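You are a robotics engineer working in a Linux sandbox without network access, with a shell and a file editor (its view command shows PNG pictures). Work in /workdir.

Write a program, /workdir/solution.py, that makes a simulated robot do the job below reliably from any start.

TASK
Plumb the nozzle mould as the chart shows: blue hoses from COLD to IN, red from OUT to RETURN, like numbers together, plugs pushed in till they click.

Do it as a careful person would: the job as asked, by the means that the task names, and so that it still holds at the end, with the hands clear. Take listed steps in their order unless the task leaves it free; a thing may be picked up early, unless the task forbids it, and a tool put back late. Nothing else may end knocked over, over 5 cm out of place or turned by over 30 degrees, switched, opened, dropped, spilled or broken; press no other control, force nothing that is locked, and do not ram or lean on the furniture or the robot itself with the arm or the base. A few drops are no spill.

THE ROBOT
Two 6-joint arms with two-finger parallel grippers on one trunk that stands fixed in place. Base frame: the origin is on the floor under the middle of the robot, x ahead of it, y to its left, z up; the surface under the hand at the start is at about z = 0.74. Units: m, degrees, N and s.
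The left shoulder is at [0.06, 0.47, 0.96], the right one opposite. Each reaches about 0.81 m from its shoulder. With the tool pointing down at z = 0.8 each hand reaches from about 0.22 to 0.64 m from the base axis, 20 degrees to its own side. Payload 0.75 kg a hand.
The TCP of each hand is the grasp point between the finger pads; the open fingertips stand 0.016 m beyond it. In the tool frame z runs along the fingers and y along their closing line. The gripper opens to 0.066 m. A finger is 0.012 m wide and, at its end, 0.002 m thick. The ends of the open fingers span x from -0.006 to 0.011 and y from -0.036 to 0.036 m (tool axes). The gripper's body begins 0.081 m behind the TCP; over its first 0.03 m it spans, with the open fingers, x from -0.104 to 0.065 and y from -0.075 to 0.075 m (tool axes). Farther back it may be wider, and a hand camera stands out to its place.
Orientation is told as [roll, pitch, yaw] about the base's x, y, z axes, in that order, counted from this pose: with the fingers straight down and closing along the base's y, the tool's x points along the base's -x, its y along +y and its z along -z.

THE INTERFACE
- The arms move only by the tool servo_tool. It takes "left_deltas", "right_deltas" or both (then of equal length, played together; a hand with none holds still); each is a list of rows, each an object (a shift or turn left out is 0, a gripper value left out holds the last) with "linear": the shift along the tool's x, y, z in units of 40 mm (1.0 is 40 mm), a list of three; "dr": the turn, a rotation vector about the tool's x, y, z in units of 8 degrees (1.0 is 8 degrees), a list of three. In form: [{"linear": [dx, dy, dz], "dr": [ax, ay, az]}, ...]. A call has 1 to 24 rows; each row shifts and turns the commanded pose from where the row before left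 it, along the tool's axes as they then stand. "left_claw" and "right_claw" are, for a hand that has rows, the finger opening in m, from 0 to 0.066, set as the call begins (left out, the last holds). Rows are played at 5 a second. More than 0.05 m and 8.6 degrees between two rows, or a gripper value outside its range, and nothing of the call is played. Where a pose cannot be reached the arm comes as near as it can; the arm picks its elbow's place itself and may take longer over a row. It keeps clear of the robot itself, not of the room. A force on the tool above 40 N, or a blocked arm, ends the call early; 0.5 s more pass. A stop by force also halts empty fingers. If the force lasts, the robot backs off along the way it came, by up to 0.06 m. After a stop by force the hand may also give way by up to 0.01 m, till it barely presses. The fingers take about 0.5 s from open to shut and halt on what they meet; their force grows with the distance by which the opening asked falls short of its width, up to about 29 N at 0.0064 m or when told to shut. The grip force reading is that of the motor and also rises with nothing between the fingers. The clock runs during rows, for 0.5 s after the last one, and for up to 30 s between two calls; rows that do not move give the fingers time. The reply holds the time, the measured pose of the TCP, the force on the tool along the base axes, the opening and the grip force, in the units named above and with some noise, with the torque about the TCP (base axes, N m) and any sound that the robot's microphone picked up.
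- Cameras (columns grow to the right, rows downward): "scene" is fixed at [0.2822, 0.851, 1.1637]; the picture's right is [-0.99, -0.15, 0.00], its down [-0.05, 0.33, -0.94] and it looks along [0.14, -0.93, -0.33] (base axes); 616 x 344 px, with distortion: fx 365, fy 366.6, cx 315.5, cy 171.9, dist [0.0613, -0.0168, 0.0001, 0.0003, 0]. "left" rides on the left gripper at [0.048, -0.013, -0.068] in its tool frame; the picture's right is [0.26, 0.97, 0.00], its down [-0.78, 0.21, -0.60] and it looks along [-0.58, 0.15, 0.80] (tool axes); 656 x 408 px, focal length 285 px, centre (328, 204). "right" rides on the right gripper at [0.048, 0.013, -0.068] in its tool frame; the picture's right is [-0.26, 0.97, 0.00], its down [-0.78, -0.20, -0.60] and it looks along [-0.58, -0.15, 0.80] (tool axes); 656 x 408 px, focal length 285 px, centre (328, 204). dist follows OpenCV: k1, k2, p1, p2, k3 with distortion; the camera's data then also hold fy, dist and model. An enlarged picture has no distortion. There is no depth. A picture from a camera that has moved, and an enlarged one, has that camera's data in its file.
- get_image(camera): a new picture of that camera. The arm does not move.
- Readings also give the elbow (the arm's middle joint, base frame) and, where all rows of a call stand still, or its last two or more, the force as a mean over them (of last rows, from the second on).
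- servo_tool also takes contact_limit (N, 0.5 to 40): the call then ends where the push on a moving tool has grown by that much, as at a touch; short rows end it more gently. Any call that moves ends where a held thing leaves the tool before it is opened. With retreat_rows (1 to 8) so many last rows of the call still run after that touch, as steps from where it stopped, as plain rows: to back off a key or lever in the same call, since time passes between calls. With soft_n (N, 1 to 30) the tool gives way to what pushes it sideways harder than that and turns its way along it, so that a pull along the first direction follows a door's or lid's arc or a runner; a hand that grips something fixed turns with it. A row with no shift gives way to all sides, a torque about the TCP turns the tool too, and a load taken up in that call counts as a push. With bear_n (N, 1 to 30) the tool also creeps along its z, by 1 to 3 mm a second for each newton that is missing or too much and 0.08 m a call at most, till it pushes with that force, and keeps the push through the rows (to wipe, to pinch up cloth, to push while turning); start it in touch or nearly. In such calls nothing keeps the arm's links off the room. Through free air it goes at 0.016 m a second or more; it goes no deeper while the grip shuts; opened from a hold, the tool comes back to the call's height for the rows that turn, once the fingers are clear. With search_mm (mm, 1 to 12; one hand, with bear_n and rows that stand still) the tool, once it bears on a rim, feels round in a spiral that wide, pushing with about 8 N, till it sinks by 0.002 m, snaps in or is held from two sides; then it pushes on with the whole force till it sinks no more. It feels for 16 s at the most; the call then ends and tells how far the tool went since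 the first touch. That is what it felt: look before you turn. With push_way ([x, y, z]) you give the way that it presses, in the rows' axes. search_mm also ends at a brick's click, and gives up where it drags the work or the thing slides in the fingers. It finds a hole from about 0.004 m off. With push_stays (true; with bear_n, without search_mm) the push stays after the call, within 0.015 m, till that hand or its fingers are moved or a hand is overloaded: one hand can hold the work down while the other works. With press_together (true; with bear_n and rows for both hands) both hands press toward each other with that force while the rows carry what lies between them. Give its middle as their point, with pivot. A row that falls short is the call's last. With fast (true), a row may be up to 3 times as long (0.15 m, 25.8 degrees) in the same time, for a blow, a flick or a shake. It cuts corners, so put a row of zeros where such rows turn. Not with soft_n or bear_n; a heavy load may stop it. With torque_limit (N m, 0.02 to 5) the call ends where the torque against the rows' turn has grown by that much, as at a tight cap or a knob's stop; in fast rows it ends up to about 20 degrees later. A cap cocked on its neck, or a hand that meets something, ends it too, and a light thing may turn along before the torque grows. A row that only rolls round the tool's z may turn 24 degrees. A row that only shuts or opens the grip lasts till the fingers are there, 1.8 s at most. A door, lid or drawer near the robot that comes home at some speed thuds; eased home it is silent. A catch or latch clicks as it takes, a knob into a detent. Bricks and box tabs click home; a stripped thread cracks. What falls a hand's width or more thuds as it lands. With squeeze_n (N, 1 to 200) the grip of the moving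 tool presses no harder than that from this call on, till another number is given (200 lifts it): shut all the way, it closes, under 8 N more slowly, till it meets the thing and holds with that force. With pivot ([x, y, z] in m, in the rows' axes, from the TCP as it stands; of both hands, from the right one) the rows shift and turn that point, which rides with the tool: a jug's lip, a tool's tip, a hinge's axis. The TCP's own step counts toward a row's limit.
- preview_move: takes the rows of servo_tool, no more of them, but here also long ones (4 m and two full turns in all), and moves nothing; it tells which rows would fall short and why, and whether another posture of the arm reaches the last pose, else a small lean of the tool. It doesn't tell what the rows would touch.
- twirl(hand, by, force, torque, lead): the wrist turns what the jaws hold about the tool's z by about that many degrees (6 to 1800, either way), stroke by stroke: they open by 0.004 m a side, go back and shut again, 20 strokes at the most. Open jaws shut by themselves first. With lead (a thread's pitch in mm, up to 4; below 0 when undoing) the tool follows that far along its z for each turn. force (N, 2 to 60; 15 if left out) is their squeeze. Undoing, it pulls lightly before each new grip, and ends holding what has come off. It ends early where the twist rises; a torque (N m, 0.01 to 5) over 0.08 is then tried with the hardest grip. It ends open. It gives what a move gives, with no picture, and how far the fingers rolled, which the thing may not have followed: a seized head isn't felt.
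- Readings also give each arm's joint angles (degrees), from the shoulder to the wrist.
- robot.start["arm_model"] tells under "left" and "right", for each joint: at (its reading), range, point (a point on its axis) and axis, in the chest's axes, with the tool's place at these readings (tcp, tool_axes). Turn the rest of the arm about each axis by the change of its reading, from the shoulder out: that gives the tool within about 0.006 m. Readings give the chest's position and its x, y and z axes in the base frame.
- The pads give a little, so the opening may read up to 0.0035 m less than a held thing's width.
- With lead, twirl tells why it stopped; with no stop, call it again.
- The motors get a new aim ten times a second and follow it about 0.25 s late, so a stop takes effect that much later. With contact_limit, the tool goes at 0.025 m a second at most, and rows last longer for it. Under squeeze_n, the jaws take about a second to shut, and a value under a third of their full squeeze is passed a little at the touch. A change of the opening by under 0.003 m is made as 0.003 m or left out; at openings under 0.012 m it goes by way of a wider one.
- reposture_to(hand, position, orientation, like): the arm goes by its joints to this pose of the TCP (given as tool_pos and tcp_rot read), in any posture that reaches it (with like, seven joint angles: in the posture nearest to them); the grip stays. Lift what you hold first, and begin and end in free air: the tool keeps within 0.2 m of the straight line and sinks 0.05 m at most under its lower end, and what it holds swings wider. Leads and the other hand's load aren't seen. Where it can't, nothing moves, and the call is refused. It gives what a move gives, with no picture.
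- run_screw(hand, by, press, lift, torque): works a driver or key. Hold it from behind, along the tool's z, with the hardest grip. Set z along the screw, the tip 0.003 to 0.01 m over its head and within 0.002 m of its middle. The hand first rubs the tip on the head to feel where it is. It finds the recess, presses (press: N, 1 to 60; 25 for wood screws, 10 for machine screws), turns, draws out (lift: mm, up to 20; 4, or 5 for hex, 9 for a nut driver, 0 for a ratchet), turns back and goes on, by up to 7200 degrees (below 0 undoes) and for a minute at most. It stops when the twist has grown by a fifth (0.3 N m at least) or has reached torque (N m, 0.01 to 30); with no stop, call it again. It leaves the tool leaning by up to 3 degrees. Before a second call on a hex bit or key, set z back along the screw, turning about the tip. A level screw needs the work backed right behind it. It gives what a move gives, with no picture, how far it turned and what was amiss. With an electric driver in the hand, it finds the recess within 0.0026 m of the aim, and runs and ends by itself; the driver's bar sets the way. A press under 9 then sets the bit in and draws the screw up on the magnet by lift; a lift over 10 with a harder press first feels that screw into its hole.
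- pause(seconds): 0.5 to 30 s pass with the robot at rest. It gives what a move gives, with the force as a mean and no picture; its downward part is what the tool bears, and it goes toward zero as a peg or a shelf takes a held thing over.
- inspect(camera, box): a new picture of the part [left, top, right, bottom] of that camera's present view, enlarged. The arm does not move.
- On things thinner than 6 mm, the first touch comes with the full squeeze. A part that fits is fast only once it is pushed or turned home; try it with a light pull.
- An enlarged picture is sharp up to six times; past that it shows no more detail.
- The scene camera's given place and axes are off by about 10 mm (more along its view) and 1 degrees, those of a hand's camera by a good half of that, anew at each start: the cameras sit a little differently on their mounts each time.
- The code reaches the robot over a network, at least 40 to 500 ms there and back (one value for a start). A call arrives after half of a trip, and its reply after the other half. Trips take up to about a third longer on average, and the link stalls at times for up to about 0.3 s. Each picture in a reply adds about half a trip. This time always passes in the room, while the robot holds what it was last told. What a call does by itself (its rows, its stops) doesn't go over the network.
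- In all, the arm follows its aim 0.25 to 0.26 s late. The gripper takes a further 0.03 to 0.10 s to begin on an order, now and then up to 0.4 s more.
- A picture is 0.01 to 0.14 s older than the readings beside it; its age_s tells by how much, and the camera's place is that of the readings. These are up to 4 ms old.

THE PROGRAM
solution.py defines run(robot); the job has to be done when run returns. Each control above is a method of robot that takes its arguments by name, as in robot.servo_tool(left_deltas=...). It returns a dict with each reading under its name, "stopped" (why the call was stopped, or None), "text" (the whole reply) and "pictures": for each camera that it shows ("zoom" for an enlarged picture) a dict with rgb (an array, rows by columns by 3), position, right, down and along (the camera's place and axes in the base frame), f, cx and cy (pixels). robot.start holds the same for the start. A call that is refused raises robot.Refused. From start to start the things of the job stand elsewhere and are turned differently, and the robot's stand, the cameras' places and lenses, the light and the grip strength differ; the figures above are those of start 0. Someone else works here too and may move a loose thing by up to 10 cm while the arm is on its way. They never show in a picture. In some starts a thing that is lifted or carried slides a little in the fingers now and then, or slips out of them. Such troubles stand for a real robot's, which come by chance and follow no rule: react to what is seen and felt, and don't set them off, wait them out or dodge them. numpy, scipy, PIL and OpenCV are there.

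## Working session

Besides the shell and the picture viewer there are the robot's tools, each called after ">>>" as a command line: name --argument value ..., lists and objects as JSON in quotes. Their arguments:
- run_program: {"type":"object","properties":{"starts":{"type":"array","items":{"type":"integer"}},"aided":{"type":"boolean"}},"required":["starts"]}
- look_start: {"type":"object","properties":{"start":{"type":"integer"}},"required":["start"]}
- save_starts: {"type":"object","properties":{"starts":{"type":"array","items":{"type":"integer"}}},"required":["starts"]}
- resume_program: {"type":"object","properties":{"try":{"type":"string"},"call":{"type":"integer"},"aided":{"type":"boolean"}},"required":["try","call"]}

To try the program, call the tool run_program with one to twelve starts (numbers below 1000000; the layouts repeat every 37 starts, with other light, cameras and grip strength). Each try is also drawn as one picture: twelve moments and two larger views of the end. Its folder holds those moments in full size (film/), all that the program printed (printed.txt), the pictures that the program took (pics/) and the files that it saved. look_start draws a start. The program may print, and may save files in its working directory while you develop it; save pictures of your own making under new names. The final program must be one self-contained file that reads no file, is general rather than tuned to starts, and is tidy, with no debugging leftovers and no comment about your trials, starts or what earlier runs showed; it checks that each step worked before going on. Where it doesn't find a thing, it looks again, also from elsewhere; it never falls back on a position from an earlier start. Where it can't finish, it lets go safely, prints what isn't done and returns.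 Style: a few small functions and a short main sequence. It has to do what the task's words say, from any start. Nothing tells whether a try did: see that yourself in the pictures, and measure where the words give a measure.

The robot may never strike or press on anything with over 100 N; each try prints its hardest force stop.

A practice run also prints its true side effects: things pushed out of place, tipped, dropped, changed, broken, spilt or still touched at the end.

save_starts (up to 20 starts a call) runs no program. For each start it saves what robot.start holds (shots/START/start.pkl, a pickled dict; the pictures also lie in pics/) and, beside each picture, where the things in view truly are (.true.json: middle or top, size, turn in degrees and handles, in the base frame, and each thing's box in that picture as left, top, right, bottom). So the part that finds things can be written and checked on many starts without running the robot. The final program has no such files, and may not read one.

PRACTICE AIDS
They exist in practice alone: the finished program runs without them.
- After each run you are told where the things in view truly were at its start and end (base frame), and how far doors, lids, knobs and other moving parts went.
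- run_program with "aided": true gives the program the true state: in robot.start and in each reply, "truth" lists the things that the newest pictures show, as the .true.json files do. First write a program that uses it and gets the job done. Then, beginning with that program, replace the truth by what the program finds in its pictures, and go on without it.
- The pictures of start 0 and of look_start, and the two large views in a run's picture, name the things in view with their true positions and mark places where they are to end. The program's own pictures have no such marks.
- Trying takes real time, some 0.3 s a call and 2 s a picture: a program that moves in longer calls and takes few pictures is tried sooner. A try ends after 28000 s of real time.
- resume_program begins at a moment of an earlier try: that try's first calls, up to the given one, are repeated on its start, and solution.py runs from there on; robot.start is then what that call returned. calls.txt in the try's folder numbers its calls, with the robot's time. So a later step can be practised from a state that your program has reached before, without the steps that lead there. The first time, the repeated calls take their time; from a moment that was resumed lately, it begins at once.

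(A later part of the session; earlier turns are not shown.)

```bash
cd /workdir; ls; ls src dev; wc -l src/*.py; cat dev/build.sh; cat dev/footer.py
```

```text
dev
pics
runs
shots
solution.py
src
start0
view
dev:
U.pkl
X.pkl
ba1.py
ba2.py
ba3.py
base.py
build.sh
cal14.pkl
col.py
exp.sh
exp1.py
exp10.py
exp2.py
exp3.py
exp4.py
exp5.py
exp6.py
exp7.py
exp8.py
exp9.py
footer.py
grid.py
kin.py
layouts.py
lib.py
light27.pkl
mont.py
resume.py
scans27.pkl
sel.pkl
showlog.py
src_ctx3
st0.py
sumr.py
sv1.py
sv2.py
sv3.py
t10.py
t11.py
t12.py
t13.py
t14.py
t15.py
t16.py
t17.py
t18.py
t2.py
t3.py
t4.py
t5.py
t6.py
t7.py
t8.py
t9.py
t_arm.py
vis.py

src:
a_arm.py
b_view.py
c_station.py
d_hoses.py
e_hand.py
f_job.py
  227 src/a_arm.py
  142 src/b_view.py
  105 src/c_station.py
  181 src/d_hoses.py
  215 src/e_hand.py
  103 src/f_job.py
  973 total
cd /workdir; cat src/[a-f]_*.py dev/footer.py > solution.py; python3 -m pyflakes solution.py 2>/dev/null; python3 -c "import ast;ast.parse(open('solution.py').read())"


# ---- development harness ----
import pickle as _pk, time as _tm, traceback as _tb
np.set_printoptions(precision=4, suppress=True, linewidth=200)
class _Rec:
    def __init__(s, robot):
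        s.r, s.start, s.Refused = robot, robot.start, robot.Refused
        s.log = [('start', {}, s.pack(robot.start))]
    def pack(s, r):
        r = {k: v for k, v in r.items() if k != 'text' or r.get('stopped') or 'short' in v or len(v) < 500}
        r['pictures'] = {k: {**p, 'rgb': cv2.imencode('.png', p['rgb'], [cv2.IMWRITE_PNG_COMPRESSION, 1])[1]} for k, p in (r.get('pictures') or {}).items()}
        return r
    def __getattr__(s, name):
        def call(**k):
            try: r = getattr(s.r, name)(**k)
            except s.Refused as e:
                s.log.append((name, k, str(e))); print('REFUSED', name, str(e)[:200]); raise
            s.log.append((name, k, s.pack(r)))
            return r
        return call
def note(tag, *values):
    REC.log.append(('note', tag, values))
    with np.printoptions(precision=3 if tag == 'MOVE' else 1): _notes.write(' '.join([str(len(REC.log) - 1), tag, *map(str, values)]) + '\n'); _notes.flush()
_run = run
def run(robot):
    global REC, _notes
    _notes = open('notes.txt', 'w')
    REC = _Rec(robot); t = _tm.time(); c = _tm.process_time()
    try: _run(REC)
    except Exception: print(_tb.format_exc()[-1500:])
    finally: _pk.dump(REC.log, open('log.pkl', 'wb'))
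    print('calls', len(REC.log), 'real', round(_tm.time() - t), 'cpu', round(_tm.process_time() - c))
```

```bash
cd /workdir; cat src/a_arm.py src/b_view.py
```

```text
"""Plumbs the nozzle mould: blue hoses from COLD n to IN n, red ones from OUT n to RETURN n."""
import copy
import itertools

import cv2
import numpy as np
from scipy.spatial.distance import cdist
from scipy.spatial.transform import Rotation

UP = np.array([0.0, 0.0, 1.0])
FINGERS_DOWN = np.diag([-1.0, 1.0, -1.0])
JOINTS = [0, 1, 3, 4, 5, 6]                 # the third of the seven readings is no joint
STIFFNESS = np.array([75.0, 265.0, 260.0, 65.0, 175.0, 30.0])       # N m / rad
SLACK = np.radians([0.7, 1.0, 0.6, 0.6, 0.4, 0.7])                  # how far friction lets each joint trail
SAG = np.radians([0.0, -0.3, -0.7, 0.0, 0.2, 0.0])                  # the usual lag when reaching forward or down
OPEN, CLEAR, AJAR = 0.066, 0.034, 0.022
LENS, SIGHT = np.array([0.048, 0.0, -0.068]), np.array([-0.58, 0.0, 0.815])     # in the tool's axes
TABLE, TABLE_COLOUR = 0.74, np.array([1.0, 0.985, 0.935])


def unit(v):
    return v / np.linalg.norm(v, axis=-1, keepdims=True)


def turn(w):
    return cv2.Rodrigues(np.asarray(w, float))[0]


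def rotvec(R):
    return Rotation.from_matrix(R).as_rotvec()


def heading(yaw, rise=0.0):
    return np.array([np.cos(yaw) * np.cos(rise), np.sin(yaw) * np.cos(rise), np.sin(rise)])


def attitude(axis, pitch, roll=0.0):
    """Tool axes for holding a rod along axis, leaning back by pitch and sideways by roll."""
    side = unit(np.cross(UP, axis))
    level = np.column_stack([axis, side, np.cross(axis, side)])
    return level @ Rotation.from_euler("XY", [roll, -pitch], degrees=True).as_matrix() @ FINGERS_DOWN


class Arm:
    """One arm, addressed by its true pose: the readings plus the errors that calibrate() finds."""

    def __init__(self, robot, hand):
        self.robot, self.hand, self.reply = robot, hand, robot.start
        model = robot.start["arm_model"][hand]
        chest, origin = np.array(robot.start["chest axes"]).T, np.array(robot.start["chest position"])
        self.limits = np.radians(np.array(model["range"])[JOINTS])
        self.points = np.array(model["point"])[JOINTS] @ chest.T + origin
        self.axes = unit(np.array(model["axis"])[JOINTS] @ chest.T)
        self.tcp = chest @ model["tcp"] + origin
        self.tool = Rotation.from_matrix(chest @ np.array(model["tool_axes"]).T).as_matrix()
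        self.tcp, self.tool, self.points, self.axes = self.chain(-np.radians(np.array(model["at"])[JOINTS]))
        self.errors = np.zeros(12)          # joint offsets, camera shift, camera turn
        self.assume(self.joints())
        self.sounds = []
        self.side = np.sign(self.points[0, 1])
        pixels = robot.start["pictures"][hand]["rgb"].reshape(-1, 3)
        table = np.median(pixels[pixels.min(1) > np.percentile(pixels.min(1), 70)], axis=0)
        self.white = (table / table[0] / TABLE_COLOUR).astype(np.float32)

    def chain(self, q):
        """TCP, tool axes, and a point and the axis of each joint at the angles q."""
        R, t, points, axes = np.eye(3), np.zeros(3), [], []
        for point, axis, angle in zip(self.points, self.axes, q):
            points.append(R @ point + t)
            axes.append(R @ axis)
            R = R @ turn(axis * angle)
            t = points[-1] - R @ point
        return R @ self.tcp + t, R @ self.tool, np.array(points), np.array(axes)

    def jacobian(self, q):
        p, _, points, axes = self.chain(q)
        return np.vstack([np.cross(axes, p - points).T, axes.T])

    def solve(self, p, R, flip=1):
        """Joint angles for a pose, elbow up, wrist bent to the side flip; None out of reach."""
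        shoulder, elbow, wrist = self.points[[1, 2, 4]]
        goal = p + R @ self.tool.T @ (wrist - self.tcp) - shoulder
        upper, fore = elbow - shoulder, wrist - elbow
        a, b = np.linalg.norm(upper), np.linalg.norm(fore)
        bend = (goal @ goal - a * a - b * b) / (2 * a * b)
        if abs(bend) > 0.995:
            return None

        def angle(axis, u, v):
            return np.arctan2(axis @ np.cross(u, v), u @ v - (u @ axis) * (v @ axis))

        q1 = angle(self.axes[0], np.cross(self.axes[1], UP), goal)
        q3 = np.arccos(bend) - angle(self.axes[2], upper, fore)
        swing, fold = turn(self.axes[0] * q1), turn(self.axes[2] * q3)
        q2 = angle(self.axes[1], upper + fold @ fore, swing.T @ goal)
        rest = (swing @ turn(self.axes[1] * q2) @ fold).T @ R @ self.tool.T
        frame = np.column_stack([self.axes[3], self.axes[4], np.cross(self.axes[3], self.axes[4])])
        m = frame.T @ rest @ frame
        q = np.array([q1, q2, q3, np.arctan2(flip * m[1, 0], -flip * m[2, 0]),
                      flip * np.arccos(np.clip(m[0, 0], -1, 1)), np.arctan2(flip * m[0, 1], flip * m[0, 2])])
        return self.polish(q, p, R)

    def polish(self, q, p, R):
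        for _ in range(2):
            at, axes = self.chain(q)[:2]
            J = self.jacobian(q)
            q = q + np.linalg.solve(J.T @ J + 1e-5 * np.eye(6), J.T @ np.r_[p - at, rotvec(R @ axes.T)])
        return q

    def ease(self, p, R):
        """Degrees to spare at a pose before a joint's limit, a straight elbow or a straight wrist."""
        q = self.solve(p, R)
        if q is None:
            return -90.0
        spare = np.degrees(np.r_[q - self.limits[:, 0], self.limits[:, 1] - q, q[2], q[4]])
        return (spare - np.r_[np.zeros(12), 20, 8]).min()

    def joints(self):
        """The motors' angles, sharpened by the finer reading of the tool's pose."""
        q = np.radians(np.array(self.reply[self.hand + "_joint angles"])[JOINTS])
        R = Rotation.from_euler("xyz", self.reply[self.hand + "_tcp_rot"], degrees=True).as_matrix()
        return self.polish(q, np.array(self.reply[self.hand + "_tool_pos"]), R @ FINGERS_DOWN)

    def pose(self):
        return self.chain(self.joints() + self.errors[:6])[:2]

    def width(self):
        return self.reply[self.hand + "_grip_width"]

    def assume(self, q):
        """Takes these angles as the command that the next rows start from."""
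        self.command, self.order = q, self.chain(q)[:2]

    def rows(self, path, longest=1.0):
        """Rows from the present command through the sets of motor angles in path, and the pose that they end in."""
        rows, (p, R) = [], self.order
        for p1, R1 in (self.chain(q)[:2] for q in path):
            parts = int(max(np.linalg.norm(p1 - p) / 0.04, np.linalg.norm(rotvec(R.T @ R1)) / 0.14) / longest) + 1
            for left in range(parts, 0, -1):
                # The robot rounds each row to 0.1 mm and 0.01 degrees; the next row makes up for it.
                shift, twist = (R.T @ (p1 - p) / left).round(4), np.degrees(rotvec(R.T @ R1) / left).round(2)
                rows.append({"linear": (shift / 0.04).tolist(), "dr": (twist / 8).tolist()})
                p, R = p + R @ shift, R @ turn(np.radians(twist))
        return rows, (p, R)

    def play(self, path, claw=None):
        """Commands the sets of motor angles in path; False if the arm was stopped or fell short."""
        rows, end = self.rows(path)
        options = {} if claw is None else {self.hand + "_claw": claw}
        for i in range(0, len(rows), 24):
            self.reply = self.robot.servo_tool(**{self.hand + "_deltas": rows[i:i + 24]}, **options)
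            self.sounds.append(str(self.reply.get("heard", "")))
            if self.reply["stopped"]:
                self.assume(self.joints())
                return False
            if "out of reach" in self.reply["text"]:
                self.sync()
                return False
        self.command, self.order = path[-1], end
        return True

    def line(self, q0, q1, step):
        """Angles that take the TCP straight from q0 to q1 while the wrist's joints turn evenly."""
        (p0, R0), (p1, R1) = self.chain(q0)[:2], self.chain(q1)[:2]
        n = int(max(np.linalg.norm(p1 - p0) / step, np.abs(q1 - q0).max() / 0.12,
                    np.linalg.norm(rotvec(R0.T @ R1)) / 0.1)) + 1
        path = []
        for share in np.arange(1, n + 1) / n:
            q = q0 + share * (q1 - q0)
            for _ in range(3):
                J = self.jacobian(q)[:3, :3]
                miss = p0 + share * (p1 - p0) - self.chain(q)[0]
                q[:3] += np.linalg.solve(J.T @ J + 1e-4 * np.eye(3), J.T @ miss)
            path.append(q)
        return path

    def route(self, poses, step):
        """Motor angles that lead through true poses (position, tool axes); None if one is out of reach."""
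        path = [self.command]
        for q in (self.solve(*pose) for pose in poses):
            if q is None:
                return None
            path += self.line(path[-1], q - self.errors[:6], step)
        return path[1:]

    def go(self, *poses, step=0.035, claw=None):
        """Moves through true poses; False if it did not get there."""
        path = self.route(poses, step)
        return bool(path) and self.play(path, claw)

    def can_go(self, *poses):
        path = self.route(poses, 0.035)
        if not path:
            return False
        rows = self.rows(path[::-len(path) // 24][::-1], longest=100)[0]
        return "short" not in self.robot.preview_move(**{self.hand + "_deltas": rows})["text"]

    def aim(self, p, R):
        return self.solve(p, R) - self.errors[:6]

    def glide(self, p, R, way, lag=None):
        """Backs off and eases up to a pose along way, so that each joint trails by an amount that repeats.

        Leads the command by lag, and gives the lag that it met."""
        goal = self.aim(p, R)
        rates = np.linalg.solve(self.jacobian(goal), np.r_[way, 0, 0, 0])
        if lag is None:
            self.drag, lag = np.sign(rates) * SLACK, SAG
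        back = 0.012 * rates + 2.2 * self.drag
        self.play(self.line(self.command, goal + lag - back, 0.02)
                  + [goal + lag - share ** 2 * back for share in np.linspace(1, 0, 11)])
        return self.command - self.joints()

    def slide(self, p, R, lag, step=0.004):
        """Goes on from a glide, along the same way."""
        return self.play(self.line(self.command, self.aim(p, R) + lag, step))

    def grip(self, opening):
        return self.play([self.command] * 3, claw=opening)

    def sync(self):
        """Makes the robot's commanded pose the one that is kept here."""
        p, R = self.chain(self.joints())[:2]
        self.reply = self.robot.reposture_to(
            hand=self.hand, position=p.tolist(), like=self.reply[self.hand + "_joint angles"],
            orientation=Rotation.from_matrix(R @ FINGERS_DOWN).as_euler("xyz", degrees=True).tolist())
        self.assume(self.polish(self.joints(), p, R))


class View:
    """A hand camera's picture, as maps of how blue, red and brassy each pixel is."""

    def __init__(self, arm, box=None):
        robot = arm.robot
        reply = robot.get_image(camera=arm.hand) if box is None else robot.inspect(camera=arm.hand, box=box)
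        picture = next(iter(reply["pictures"].values()))
        self.arm, self.q = arm, arm.joints()
        p, R = arm.chain(self.q)[:2]
        axes = Rotation.from_matrix(np.column_stack([picture[k] for k in ("right", "down", "along")]))
        self.mount = R.T @ (picture["position"] - p), R.T @ axes.as_matrix()
        self.f, self.centre = picture["f"], np.array([picture["cx"], picture["cy"]]) - 0.5
        self.size = np.array(picture["rgb"].shape[1::-1])
        rgb = cv2.GaussianBlur(picture["rgb"] / arm.white, (0, 0), 0.7)
        (r, g, b), light = cv2.split(rgb), rgb.max(2)
        colours = {"blue": np.minimum(b - r, 2 * (b - g)), "red": np.minimum(r - g, r - 2 * g + b),
                   "brass": np.minimum(r, g) - b}
        self.maps = {name: colour.clip(0) / (light + 25) for name, colour in colours.items()}
        self.maps.update(rgb=rgb, light=light, tone=np.log(rgb + 15))
        self.place(arm.errors)
        if box is None:
            arm.whole = self

    def place(self, errors):
        p, R = self.arm.chain(self.q + errors[:6])[:2]
        self.origin, self.axes = p + R @ (self.mount[0] + errors[6:9]), R @ turn(errors[9:]) @ self.mount[1]

    def pixel(self, points):
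        local = (points - self.origin) @ self.axes
        return local[..., :2] / np.maximum(local[..., 2:], 1e-3) * self.f + self.centre

    def point(self, pixel, height):
        """Where the line of sight through a pixel comes down to a height."""
        ray = self.axes @ np.r_[(pixel - self.centre) / self.f, 1.0]
        return self.origin + ray * (height - self.origin[2]) / min(ray[2], -1e-3)

    def sample(self, name, pixels):
        """A map's values at pixels; nan outside the picture."""
        image, count = self.maps[name], pixels.size // 2
        places = np.resize(np.float32(pixels), (count // 256 + 1, 256, 2))
        values = cv2.remap(np.float32(image), places, None, cv2.INTER_LINEAR, borderValue=[np.nan] * 4)
        return values.reshape(-1, *image.shape[2:])[:count].reshape(pixels.shape[:-1] + image.shape[2:])

    def across(self, outline):
        """The pixels of an outline's points, and the way out across it at each."""
        _, points, outward, tangents = outline
        pixels = self.pixel(points)
        ways = unit(self.pixel(points + 1e-4 * tangents) - pixels)[:, ::-1] * [1, -1]
        return pixels, ways * np.sign(((self.pixel(points + 1e-4 * outward) - pixels) * ways).sum(1, keepdims=True))

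    def contrast(self, names, pixels, steps):
        """How clear an edge lies between a step before each pixel and a step beyond: any edge, or the named colour's."""
        inner, outer = pixels - steps, pixels + steps
        contrast = np.tanh(np.linalg.norm(self.sample("tone", inner) - self.sample("tone", outer), axis=-1) / 0.5)
        for name in set(names) - {"any"}:
            own = names == name
            drop = self.sample(name, inner[..., own, :]) - self.sample(name, outer[..., own, :])
            contrast[..., own] += np.tanh(drop.clip(0) / 0.25)
        return np.nan_to_num(contrast)

    def edges(self, outline, reach):
        """For each point of an outline: the nearest edge of its kind, the way across it, and whether there is one."""
        pixels, ways = self.across(outline)
        reach, blur = reach * self.f / np.linalg.norm(outline[1][0] - self.origin) + 1, 1.5 + self.f / 1200
        steps = np.arange(-2 * int(reach), 2 * int(reach) + 1)[:, None] / 2
        contrast = self.contrast(outline[0], pixels + steps[..., None] * ways, blur * ways)
        best = np.argmax(contrast * (1 - 0.3 * np.abs(steps) / reach), axis=0)
        pixels = pixels + steps[best] * ways
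        lines = pixels + np.linspace(-1.4, 1.4, 11)[:, None, None] * blur * ways
        colours = np.nan_to_num(self.sample("rgb", lines))
        colours -= colours[-1]
        inside = ((colours * colours[0]).sum(2) / ((colours[0] ** 2).sum(1) + 1)).clip(0, 1).mean(0)
        return pixels + 3 * blur * (inside[:, None] - 0.5) * ways, ways, contrast[best, np.arange(len(best))] > 0.3

    def rings(self):
        """The middles of the whole brass rings."""
        outlines, tree = cv2.findContours(np.uint8(self.maps["brass"] > 0.2), cv2.RETR_CCOMP, cv2.CHAIN_APPROX_NONE)
        found = []
        for i, outline in enumerate(outlines):
            outer = cv2.moments(outline)
            if tree[0, i, 3] >= 0 and outer["m00"] > 4:
                inner, outer = outer, cv2.moments(outlines[tree[0, i, 3]])
                a, b = (np.array([m["m10"], m["m01"]]) / m["m00"] for m in (outer, inner))
                if inner["m00"] > 0.08 * outer["m00"] and np.linalg.norm(a - b) < 0.06 * outer["m00"] ** 0.5:
                    found.append(a)
        return found


def fit(misses, guess, spread, start=None, rounds=6):
    """Robust least squares: makes misses(x), given in units of their usual size, small near guess."""
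    x = np.array(guess if start is None else start, float)
    for _ in range(rounds):
        r = misses(x)
        J = np.array([misses(x + 1e-4 * step) - r for step in np.diag(spread)]).T / 1e-4
        weights = 1 / (1 + (r / max(1.5, 2 * np.median(np.abs(r)))) ** 2)
        x -= spread * np.linalg.solve(J.T * weights @ J + np.eye(len(x)), J.T @ (weights * r) + (x - guess) / spread)
    return x


def fit_outline(views, outline, guess, spread, reaches, start=None):
    """Moves outline(x, view) onto the edges in the views; gives x and the share of it that the best view confirms."""
    x = np.array(guess if start is None else start, float)
    for reach in reaches:
        found = [view.edges(outline(x, view), reach) for view in views]

        def misses(x):
            return [((view.pixel(outline(x, view)[1]) - edge) * across).sum(1)[ok] / (0.6 + view.f / 1000)
                    for view, (edge, across, ok) in zip(views, found)]

        if not any(ok.any() for _, _, ok in found):
            return x, 0.0
        x = fit(lambda x: np.concatenate(misses(x)), guess, spread, x, 2)
    return x, max(np.sum(np.abs(miss) < 1.5) for miss in misses(x)) / len(found[0][2])


def look_at(arm, target, distance, yaw, pitch, roll=0):
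    """Aims the hand's camera at target through the open fingers, leaning as the arm's reach requires."""
    leans = sorted(itertools.product(range(-20, 41, 10), range(-40, 41, 10)), key=lambda lean: np.hypot(*lean))
    for back, aside in leans:
        R = attitude(heading(yaw), pitch + back, roll + aside)
        p = target - R @ (LENS + distance * SIGHT)
        if p[2] > TABLE + 0.09 and arm.ease(p, R) > 8:
            return arm.go((p, R))
    return False


def zoom(arm, target, width=240):
    """An enlarged view round the place where the hand's camera should see target."""
    whole = copy.copy(arm.whole)
    whole.q = arm.joints()
    whole.place(arm.errors)
    half = whole.size * width / whole.size[0] / 2
    middle = np.clip(whole.pixel(target), half, whole.size - half)
    return View(arm, np.r_[middle - half, middle + half].round().astype(int).tolist())


def park(arm):
    rest = np.array([0.34, 0.48 * arm.side, 1.06])
    if np.linalg.norm(arm.pose()[0] - rest) > 0.03:
        arm.go((rest, attitude(heading(0), 5)))
```

```bash
cd /workdir; cat src/c_station.py
```

```text
ROWS = ["COLD", "IN", "OUT", "RETURN"]                      # three sockets each, from left to right
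ROW_PLACES = np.array([0.315, 0.0675, -0.0675, -0.315])     # from the middle of the mould
SPACING, SOCKET_Z, HEXAGON = 0.045, TABLE + 0.05, 0.0115
# Boxes round a row's middle: inwards, to the left and upwards.
BLOCK, FLANGE = [(0, 0.045), (-0.073, 0.073), (-0.05, 0.06)], [(-0.004, 0.05), (-0.093, 0.093), (-0.05, -0.034)]
MOULD, MOULD_TOP = [(0, 0.13), (-0.087, 0.087), (-0.05, 0.07)], [(-0.015, 0.13), (-0.087, 0.087), (0.07, 0.095)]
TOUR = [(0.3, 0, 0, 0), (0.26, 35, 10, 25), (0.25, 0, 25, 0), (0.26, -35, 10, -25), (0.3, 0, 30, 30), (0.3, 0, 30, -30)]


class Station:
    """The rows of sockets, each with a middle and a heading, fitted together with the arms' errors."""

    def __init__(self, arms):
        self.arms, self.sightings, self.rows = arms, [], None

    def sockets(self, row):
        middle, yaw = self.rows[row, :3], self.rows[row, 3]
        return middle + np.outer([1, 0, -1], SPACING * heading(yaw + np.pi / 2))

    def frame(self, row):
        yaw = self.rows[row, 3]
        return np.array([heading(yaw), heading(yaw + np.pi / 2), UP])

    def faces(self):
        """The corners of the coloured parts: the two blocks and the mould's labelled face."""
        for row in range(4):
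            box = BLOCK if row in (0, 3) else [(0, 0.001), (-0.07, 0.07), (-0.015, 0.035)]
            yield self.rows[row, :3] + np.array(list(itertools.product(*box))) @ self.frame(row)

    def clearance(self, points):
        """How far the nearest of some points is from the blocks and the mould."""
        gaps = []
        for row in range(4):
            local = (points - self.rows[row, :3]) @ self.frame(row).T
            for box in np.array([BLOCK, FLANGE] if row in (0, 3) else [MOULD, MOULD_TOP]):
                gaps.append(np.maximum(box[:, 0] - local, local - box[:, 1]).max(1).min())
        return min(gaps)

    def refine(self, view, socket):
        """Where a close view puts a socket, and the share of its hexagon's edge that was found."""
        row, number = socket
        angles = np.radians(np.arange(7) * 60)
        corners = HEXAGON * np.column_stack([0 * angles, np.sin(angles), np.cos(angles)]) @ self.frame(row)
        sides = [("brass", a + share * (b - a), a + b, b - a) for a, b in zip(corners, corners[1:]) for share in (0.25, 0.5, 0.75)]
        names, points, outward, tangents = map(np.array, zip(*sides))
        return fit_outline([view], lambda x, view: (names, x + points, unit(outward), unit(tangents)),
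                           self.sockets(row)[number], np.array([0.0007, 0.002, 0.002]), (0.003, 0.001))

    def note(self, view):
        """Keeps each row that the view shows whole; the colour round a socket or of its label tells the row."""
        patch = np.array([[0, y, z] for y in np.linspace(-0.012, 0.012, 9) for z in (-0.003, 0, 0.003)])
        found = [[] for _ in ROWS]
        for pixel in view.rings():
            p = view.point(pixel, SOCKET_Z)
            for row, colour, height in (0, "blue", -0.02), (3, "red", -0.02), (1, "blue", 0.023), (2, "red", 0.023):
                if np.mean(view.sample(colour, view.pixel(p + patch + height * UP)) > 0.25) > 0.3:
                    found[row].append((p, pixel))
                    break
        for row, rings in enumerate(found):
            if len(rings) == 3:
                points, pixels = map(np.array, zip(*sorted(rings, key=lambda ring: -ring[0][1])))
                if np.allclose(np.linalg.norm(np.diff(points, axis=0), axis=1), SPACING, rtol=0.25):
                    self.sightings.append((view, row, pixels))
        view.maps.clear()

    def calibrate(self):
        """Fits rows, joint offsets and camera mounts to all sightings; gives the usual miss in radians."""
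        def unpack(x):
            self.rows = np.column_stack([x[24:27] + np.outer(ROW_PLACES, heading(x[27] + np.pi / 2)), np.full(4, x[27])])
            self.rows += x[28:].reshape(3, 4)[[0, 1, 1, 2]]
            for arm, errors in zip(self.arms, x[:24].reshape(2, 12)):
                arm.errors = errors.copy()
            for view in {view for view, _, _ in self.sightings}:
                view.place(view.arm.errors)

        def misses(x):
            unpack(x)
            return np.ravel([(view.pixel(self.sockets(row)) - pixels) / view.f for view, row, pixels in self.sightings])

        middles = [view.point(pixels[1], SOCKET_Z) - [0, ROW_PLACES[row], 0] for view, row, pixels in self.sightings]
        guess = np.r_[np.zeros(24), np.median(middles, axis=0), np.zeros(13)]
        spread = np.r_[([0.015, 0.008, 0.008, 0.05, 0.03, 0.04] + [0.006] * 3 + [0.008] * 3) * 2,
                       0.1, 0.1, 0.001, 0.1, [0.001, 0.001, 0.0002, 0.004] * 3]
        x = fit(lambda x: misses(x) / 0.002, guess, spread)
        return np.median(np.abs(misses(x)))

    def survey(self):
        """Finds the rows from afar, then has each arm view its own two from several sides."""
        for y, arm in itertools.product((0.2, 0.32, 0.08, 0.44), self.arms):
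            if not self.sightings:
                arm.go((np.array([0.28, y * arm.side, 1.0]), attitude(heading(0), 10)))
                self.note(View(arm, [128, 80, 528, 330]))
                park(arm)
        if not self.sightings:
            return False
        for arm, rows in zip(self.arms, [(0, 1), (3, 2)]):
            for row in rows:
                self.calibrate()
                for distance, yaw, pitch, roll in TOUR:
                    if look_at(arm, self.rows[row, :3], distance, self.rows[row, 3] + np.radians(yaw), pitch, roll):
                        self.note(View(arm, [168, 104, 488, 303]))
            park(arm)
        return self.calibrate() < 0.002
```

```bash
cd /workdir; cat src/d_hoses.py
```

```text
# A plug along its axis, from its middle: brass nose, coloured body, steel ferrule, then the hose.
TIP, FRONT, REAR, NECK = 0.019, 0.005, -0.019, -0.027
NOSE_R, BODY_R, FERRULE_R, HOSE_R = 0.0039, 0.0079, 0.0056, 0.0045
HOSE_LENGTH = 0.356


def plug_outline(middle, axis, colour, view):
    """Points on the edges of a plug as the view sees them, with their colours, outward ways and tangents."""
    eye = view.origin - middle
    near = unit(eye - (eye @ axis) * axis)
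    side, parts = np.cross(axis, near), []
    for name, radius, ends in ("brass", NOSE_R, (0.013, TIP - 0.0015)), (colour, BODY_R, (REAR + 0.002, FRONT - 0.001)):
        for sign in 1, -1:
            out = unit(sign * side + near * radius / (eye @ near))
            parts += [(name, middle + s * axis + radius * out, out, axis) for s in np.linspace(*ends, 7)]
    rims = [("brass", NOSE_R, TIP - 0.001, 1), (colour, BODY_R, FRONT - 0.0003, 1)]
    rims += [(colour, FERRULE_R, REAR, -1), ("any", FERRULE_R, NECK, 1)]
    if view.f / np.linalg.norm(eye) > 3000:
        rims += [("any", BODY_R, REAR + 0.0012, -1), ("any", BODY_R - 0.0009, REAR, -1)]
    for name, radius, s, way in rims:
        half = -1 if s > 0 and eye @ axis > s else 1
        for angle in np.linspace(-1.2, 1.2, 11):
            out = half * np.cos(angle) * near + np.sin(angle) * side
            parts.append((name, middle + s * axis + radius * out, way * axis, np.cross(axis, out)))
    return [np.array(column) for column in zip(*parts)]


class Plug:
    """A hose's end: where its middle is, where its nose points, and the socket (row, number) that it is in."""

    def __init__(self, colour, middle, axis, socket=None):
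        self.colour, self.middle, self.axis, self.socket = colour, middle, axis, socket

    def refine(self, views):
        """Fits the plug to its edges in views from afar; gives the share of them that were found."""
        guess = np.r_[self.middle, np.arctan2(self.axis[1], self.axis[0]), np.arcsin(self.axis[2])]
        x, share = fit_outline(views, lambda x, view: plug_outline(x[:3], heading(*x[3:]), self.colour, view),
                               guess, np.array([0.003, 0.003, 0.002, 0.1, 0.08]), (0.003, 0.002, 0.001))
        self.middle, self.axis = x[:3], heading(*x[3:])
        return share

    def locate(self, view, spread, held=False):
        """Finds the plug in a close view; gives the share of its edges that were found.

        spread tells how far it may be off: along, across and up, in yaw and in pitch."""
        middle, axis, spread = self.middle, self.axis, np.array(spread)
        tool = view.arm.chain(view.q + view.arm.errors[:6])[1]
        side = unit(tool[:, 1] - (tool[:, 1] @ axis) * axis)
        frame = np.array([axis, side, np.cross(axis, side)])
        outline = plug_outline(middle, axis, self.colour, view)
        shown = (outline[1] - middle) @ side * np.sign(view.mount[0][1]) < (0.006 if held else 1)
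        names, points = outline[0][shown], outline[1][shown] - middle
        ways = view.across(outline)[1][shown] * view.f / np.linalg.norm(view.origin - middle)

        def moved(x):
            return middle + x[..., :3] @ frame, Rotation.from_rotvec(x[..., 3:] @ [frame[2], -side]).as_matrix()

        random, best, stride = np.random.default_rng(0), np.zeros((1, 5)), spread
        for blur in 0.0014, 0.0008, 0.0005, 0.0003:
            x = best[random.integers(len(best), size=5000)] + random.normal(size=(5000, 5)) * stride
            middles, turns = moved(x)
            contrast = view.contrast(names, view.pixel(middles[:, None] + points @ turns.transpose(0, 2, 1)), blur * ways)
            best = x[np.argsort(((x / spread) ** 2).sum(1) / 2 - contrast.sum(1))[:60]]
            stride = np.minimum(spread / 2, blur * np.array([1, 0.5, 0.7, 25, 35]))

        def shape(x, view):
            at, turned = moved(x)
            return [column[shown] for column in plug_outline(at, turned @ axis, self.colour, view)]

        x, share = fit_outline([view], shape, np.zeros(5), spread, (0.0004, 0.0003), best[0])
        self.middle, self.axis = moved(x)[0], moved(x)[1] @ axis
        return share


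class Scan:
    """Views of the table from above, and what they show of one colour's hoses."""

    def __init__(self, views, colour, station):
        self.views, self.colour, self.other = views, colour, "red" if colour == "blue" else "blue"
        for view in views:
            coloured = view.maps[colour] > 0.25
            hidden = (view.maps["light"] < 0.42 * np.percentile(view.maps["light"], 85)) & ~coloured
            hidden = cv2.morphologyEx(np.uint8(hidden & (view.maps["brass"] < 0.2)), cv2.MORPH_OPEN, np.ones((11, 11)))
            hidden = cv2.dilate(hidden | (view.maps[self.other] > 0.3), np.ones((5, 5)))
            for corners in station.faces():
                cv2.fillConvexPoly(hidden, cv2.convexHull(np.int32(view.pixel(corners).clip(-2000, 2000))), 1)
            inside, outside = (cv2.distanceTransform(np.uint8(m), cv2.DIST_L2, 5) for m in (coloured, ~coloured))
            view.maps["depth"] = np.where(hidden, np.nan, cv2.GaussianBlur(inside - outside, (0, 0), 0.7))
            view.maps["seen"] = np.where(hidden, np.nan, 1.0)

    def likeness(self, middles, axes):
        """How well the views agree with a plug at each of these poses, from 0 to 1."""
        marks = [("brass", 1, 3, [(s, 0, NOSE_R / 2) for s in (0.011, 0.014, 0.017)]),
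                 (self.colour, 1, 3, [(s, t, 0.004) for s in (-0.015, -0.007, 0.002) for t in (-0.005, 0, 0.005)]),
                 (self.colour, 0, 1, [(-0.0225, 0, FERRULE_R)]),
                 (self.colour, 1, 1, [(s, 0, 0.002) for s in (-0.031, -0.037)]),
                 (self.colour, 0, 1, [(s, t, 0) for s in (-0.007, 0.014) for t in (-0.011, 0.011)])]
        frames = np.stack([axes, unit(np.cross(UP, axes)), np.broadcast_to(UP, axes.shape)], axis=1)
        score = 0
        for name, wanted, weight, points in marks:
            pixels = [view.pixel(middles[:, None] + np.array(points) @ frames) for view in self.views]
            values = np.array([view.sample(name, at) * view.sample("seen", at) for view, at in zip(self.views, pixels)])
            agree = 1 - np.abs(np.clip((values - 0.1) / 0.2, 0, 1) - wanted)
            score += weight * ((np.nansum(agree, 0) + 0.02) / (np.isfinite(agree).sum(0) + 0.1)).mean(1)
        return score / 9

    def plugs(self):
        """The loose plugs: each brassy spot is tried as the nose of one."""
        poses = [(yaw, rise, height, back) for yaw in np.radians(np.arange(0, 360, 8)) for back in (0.011, 0.014)
                 for height in (0.008, 0.012, 0.017, 0.023, 0.03, 0.038, 0.046) for rise in (-0.25, 0, 0.25, 0.5)
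                 if height > 0.007 + 0.028 * rise]
        yaws, rises, heights, backs = np.array(poses).T
        axes, found = heading(yaws, rises).T, []
        for view in self.views:
            near = cv2.dilate(np.uint8(view.maps[self.colour] > 0.25), np.ones((21, 21)))
            _, _, stats, spots = cv2.connectedComponentsWithStats(np.uint8(view.maps["brass"] * view.maps["seen"] > 0.2))
            for spot in spots[1:][stats[1:, cv2.CC_STAT_AREA] >= 8]:
                if near[int(spot[1]), int(spot[0])]:
                    middles = view.point(spot, TABLE + heights[:, None]) - backs[:, None] * axes
                    scores = self.likeness(middles, axes) - 1.5 * (heights - 0.008) - 0.1 * np.abs(rises)
                    found += [(scores[k], middles[k], axes[k]) for k in np.argsort(-scores)[:20] if scores[k] > 0.7]
        tried, fitted, plugs = [], [], []
        for score, middle, axis in sorted(found, key=lambda guess: -guess[0]):
            if all(np.linalg.norm(np.r_[middle, axis / 60] - other) > 0.008 for other in tried):
                tried.append(np.r_[middle, axis / 60])
                plug = Plug(self.colour, middle, axis)
                share = plug.refine(self.views)
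                plug.share, plug.score = share, self.likeness(plug.middle[None], plug.axis[None])[0]
                fitted.append((share + plug.score, plug))
        for score, plug in sorted(fitted, key=lambda pair: -pair[0]):
            if score > 1.4 and all(np.linalg.norm(plug.middle - other.middle) > 0.013 for other in plugs):
                plugs.append(plug)
        self.tried = len(tried)
        return plugs

    def cover(self, name, points):
        """The share of the views that show a colour at each point."""
        values = np.array([view.sample(name, view.pixel(points)) for view in self.views])
        return (values > 0.25).sum(0) / (np.isfinite(values).sum(0) + 0.1)

    def absence(self, points):
        """How far the views put each point off a hose's middle line: 0 on it, 1 at its edge."""
        off = np.array([1 - view.sample("depth", view.pixel(points)) / view.f / HOSE_R
                        * ((points - view.origin) @ view.axes[:, 2]) for view in self.views])
        off = np.clip(off, 0, 2) ** 2
        return (np.nansum(off, 0) + 0.05) / (np.isfinite(off).sum(0) + 0.1)

    def follow(self, plug, steps=14):
        """The likeliest courses of half a hose from a plug on: their costs, points and last directions."""
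        step = HOSE_LENGTH / 2 / steps
        bends, climbs = (np.radians(a.ravel()) for a in np.meshgrid(np.arange(-24, 25, 3), [-10, -4, 0, 4, 10]))
        paths = (plug.middle + NECK * plug.axis)[None, None]
        yaw, rise = np.array([np.arctan2(-plug.axis[1], -plug.axis[0])]), np.array([np.arcsin(-plug.axis[2])])
        cost, curve = np.zeros(1), np.zeros(1)
        for i in range(steps):
            parent = np.repeat(np.arange(len(cost)), len(bends))
            bend, climb = np.tile(bends, len(cost)), np.tile(climbs, len(cost))
            yaw, rise, curve = yaw[parent] + bend, rise[parent] + climb, curve[parent]
            points = paths[parent, -1] + step * heading(yaw, rise).T
            lift = points[:, 2] - TABLE - HOSE_R
            cost = cost[parent] + ((bend - curve) / 0.15) ** 2 + (climb / 0.15) ** 2 + 4 * self.absence(points)
            cost += (np.minimum(lift, 0) / 0.003) ** 2 + 4 * lift
            cells = np.round(np.column_stack([points / [0.002, 0.002, 0.004], yaw / 0.08])) @ [1, 1e3, 1e6, 1e9]
            order = np.argsort(cost)[:6000]
            keep = order[np.sort(np.unique(cells[order], return_index=True)[1])[:400]]
            paths = np.concatenate([paths[parent[keep]], points[keep, None]], axis=1)
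            cost, yaw, rise, curve = cost[keep], yaw[keep], rise[keep], (0.7 * curve + 0.3 * bend)[keep]
        return cost, paths, heading(yaw, rise).T

    def links(self, plugs):
        """For each two plugs, the cost and course of the likeliest hose between them."""
        halves, links = [self.follow(plug) for plug in plugs], {}
        for i, j in itertools.combinations(range(len(plugs)), 2):
            (cost_i, paths_i, ways_i), (cost_j, paths_j, ways_j) = halves[i], halves[j]
            cost = (cost_i[:, None] + cost_j + cdist(paths_i[:, -1], paths_j[:, -1], "sqeuclidean") / 0.003 ** 2
                    + cdist(ways_i, -ways_j, "sqeuclidean") / 0.15 ** 2)
            a, b = np.unravel_index(cost.argmin(), cost.shape)
            links[i, j] = cost[a, b], np.vstack([paths_i[a], paths_j[b, -2::-1]])
        return links
```

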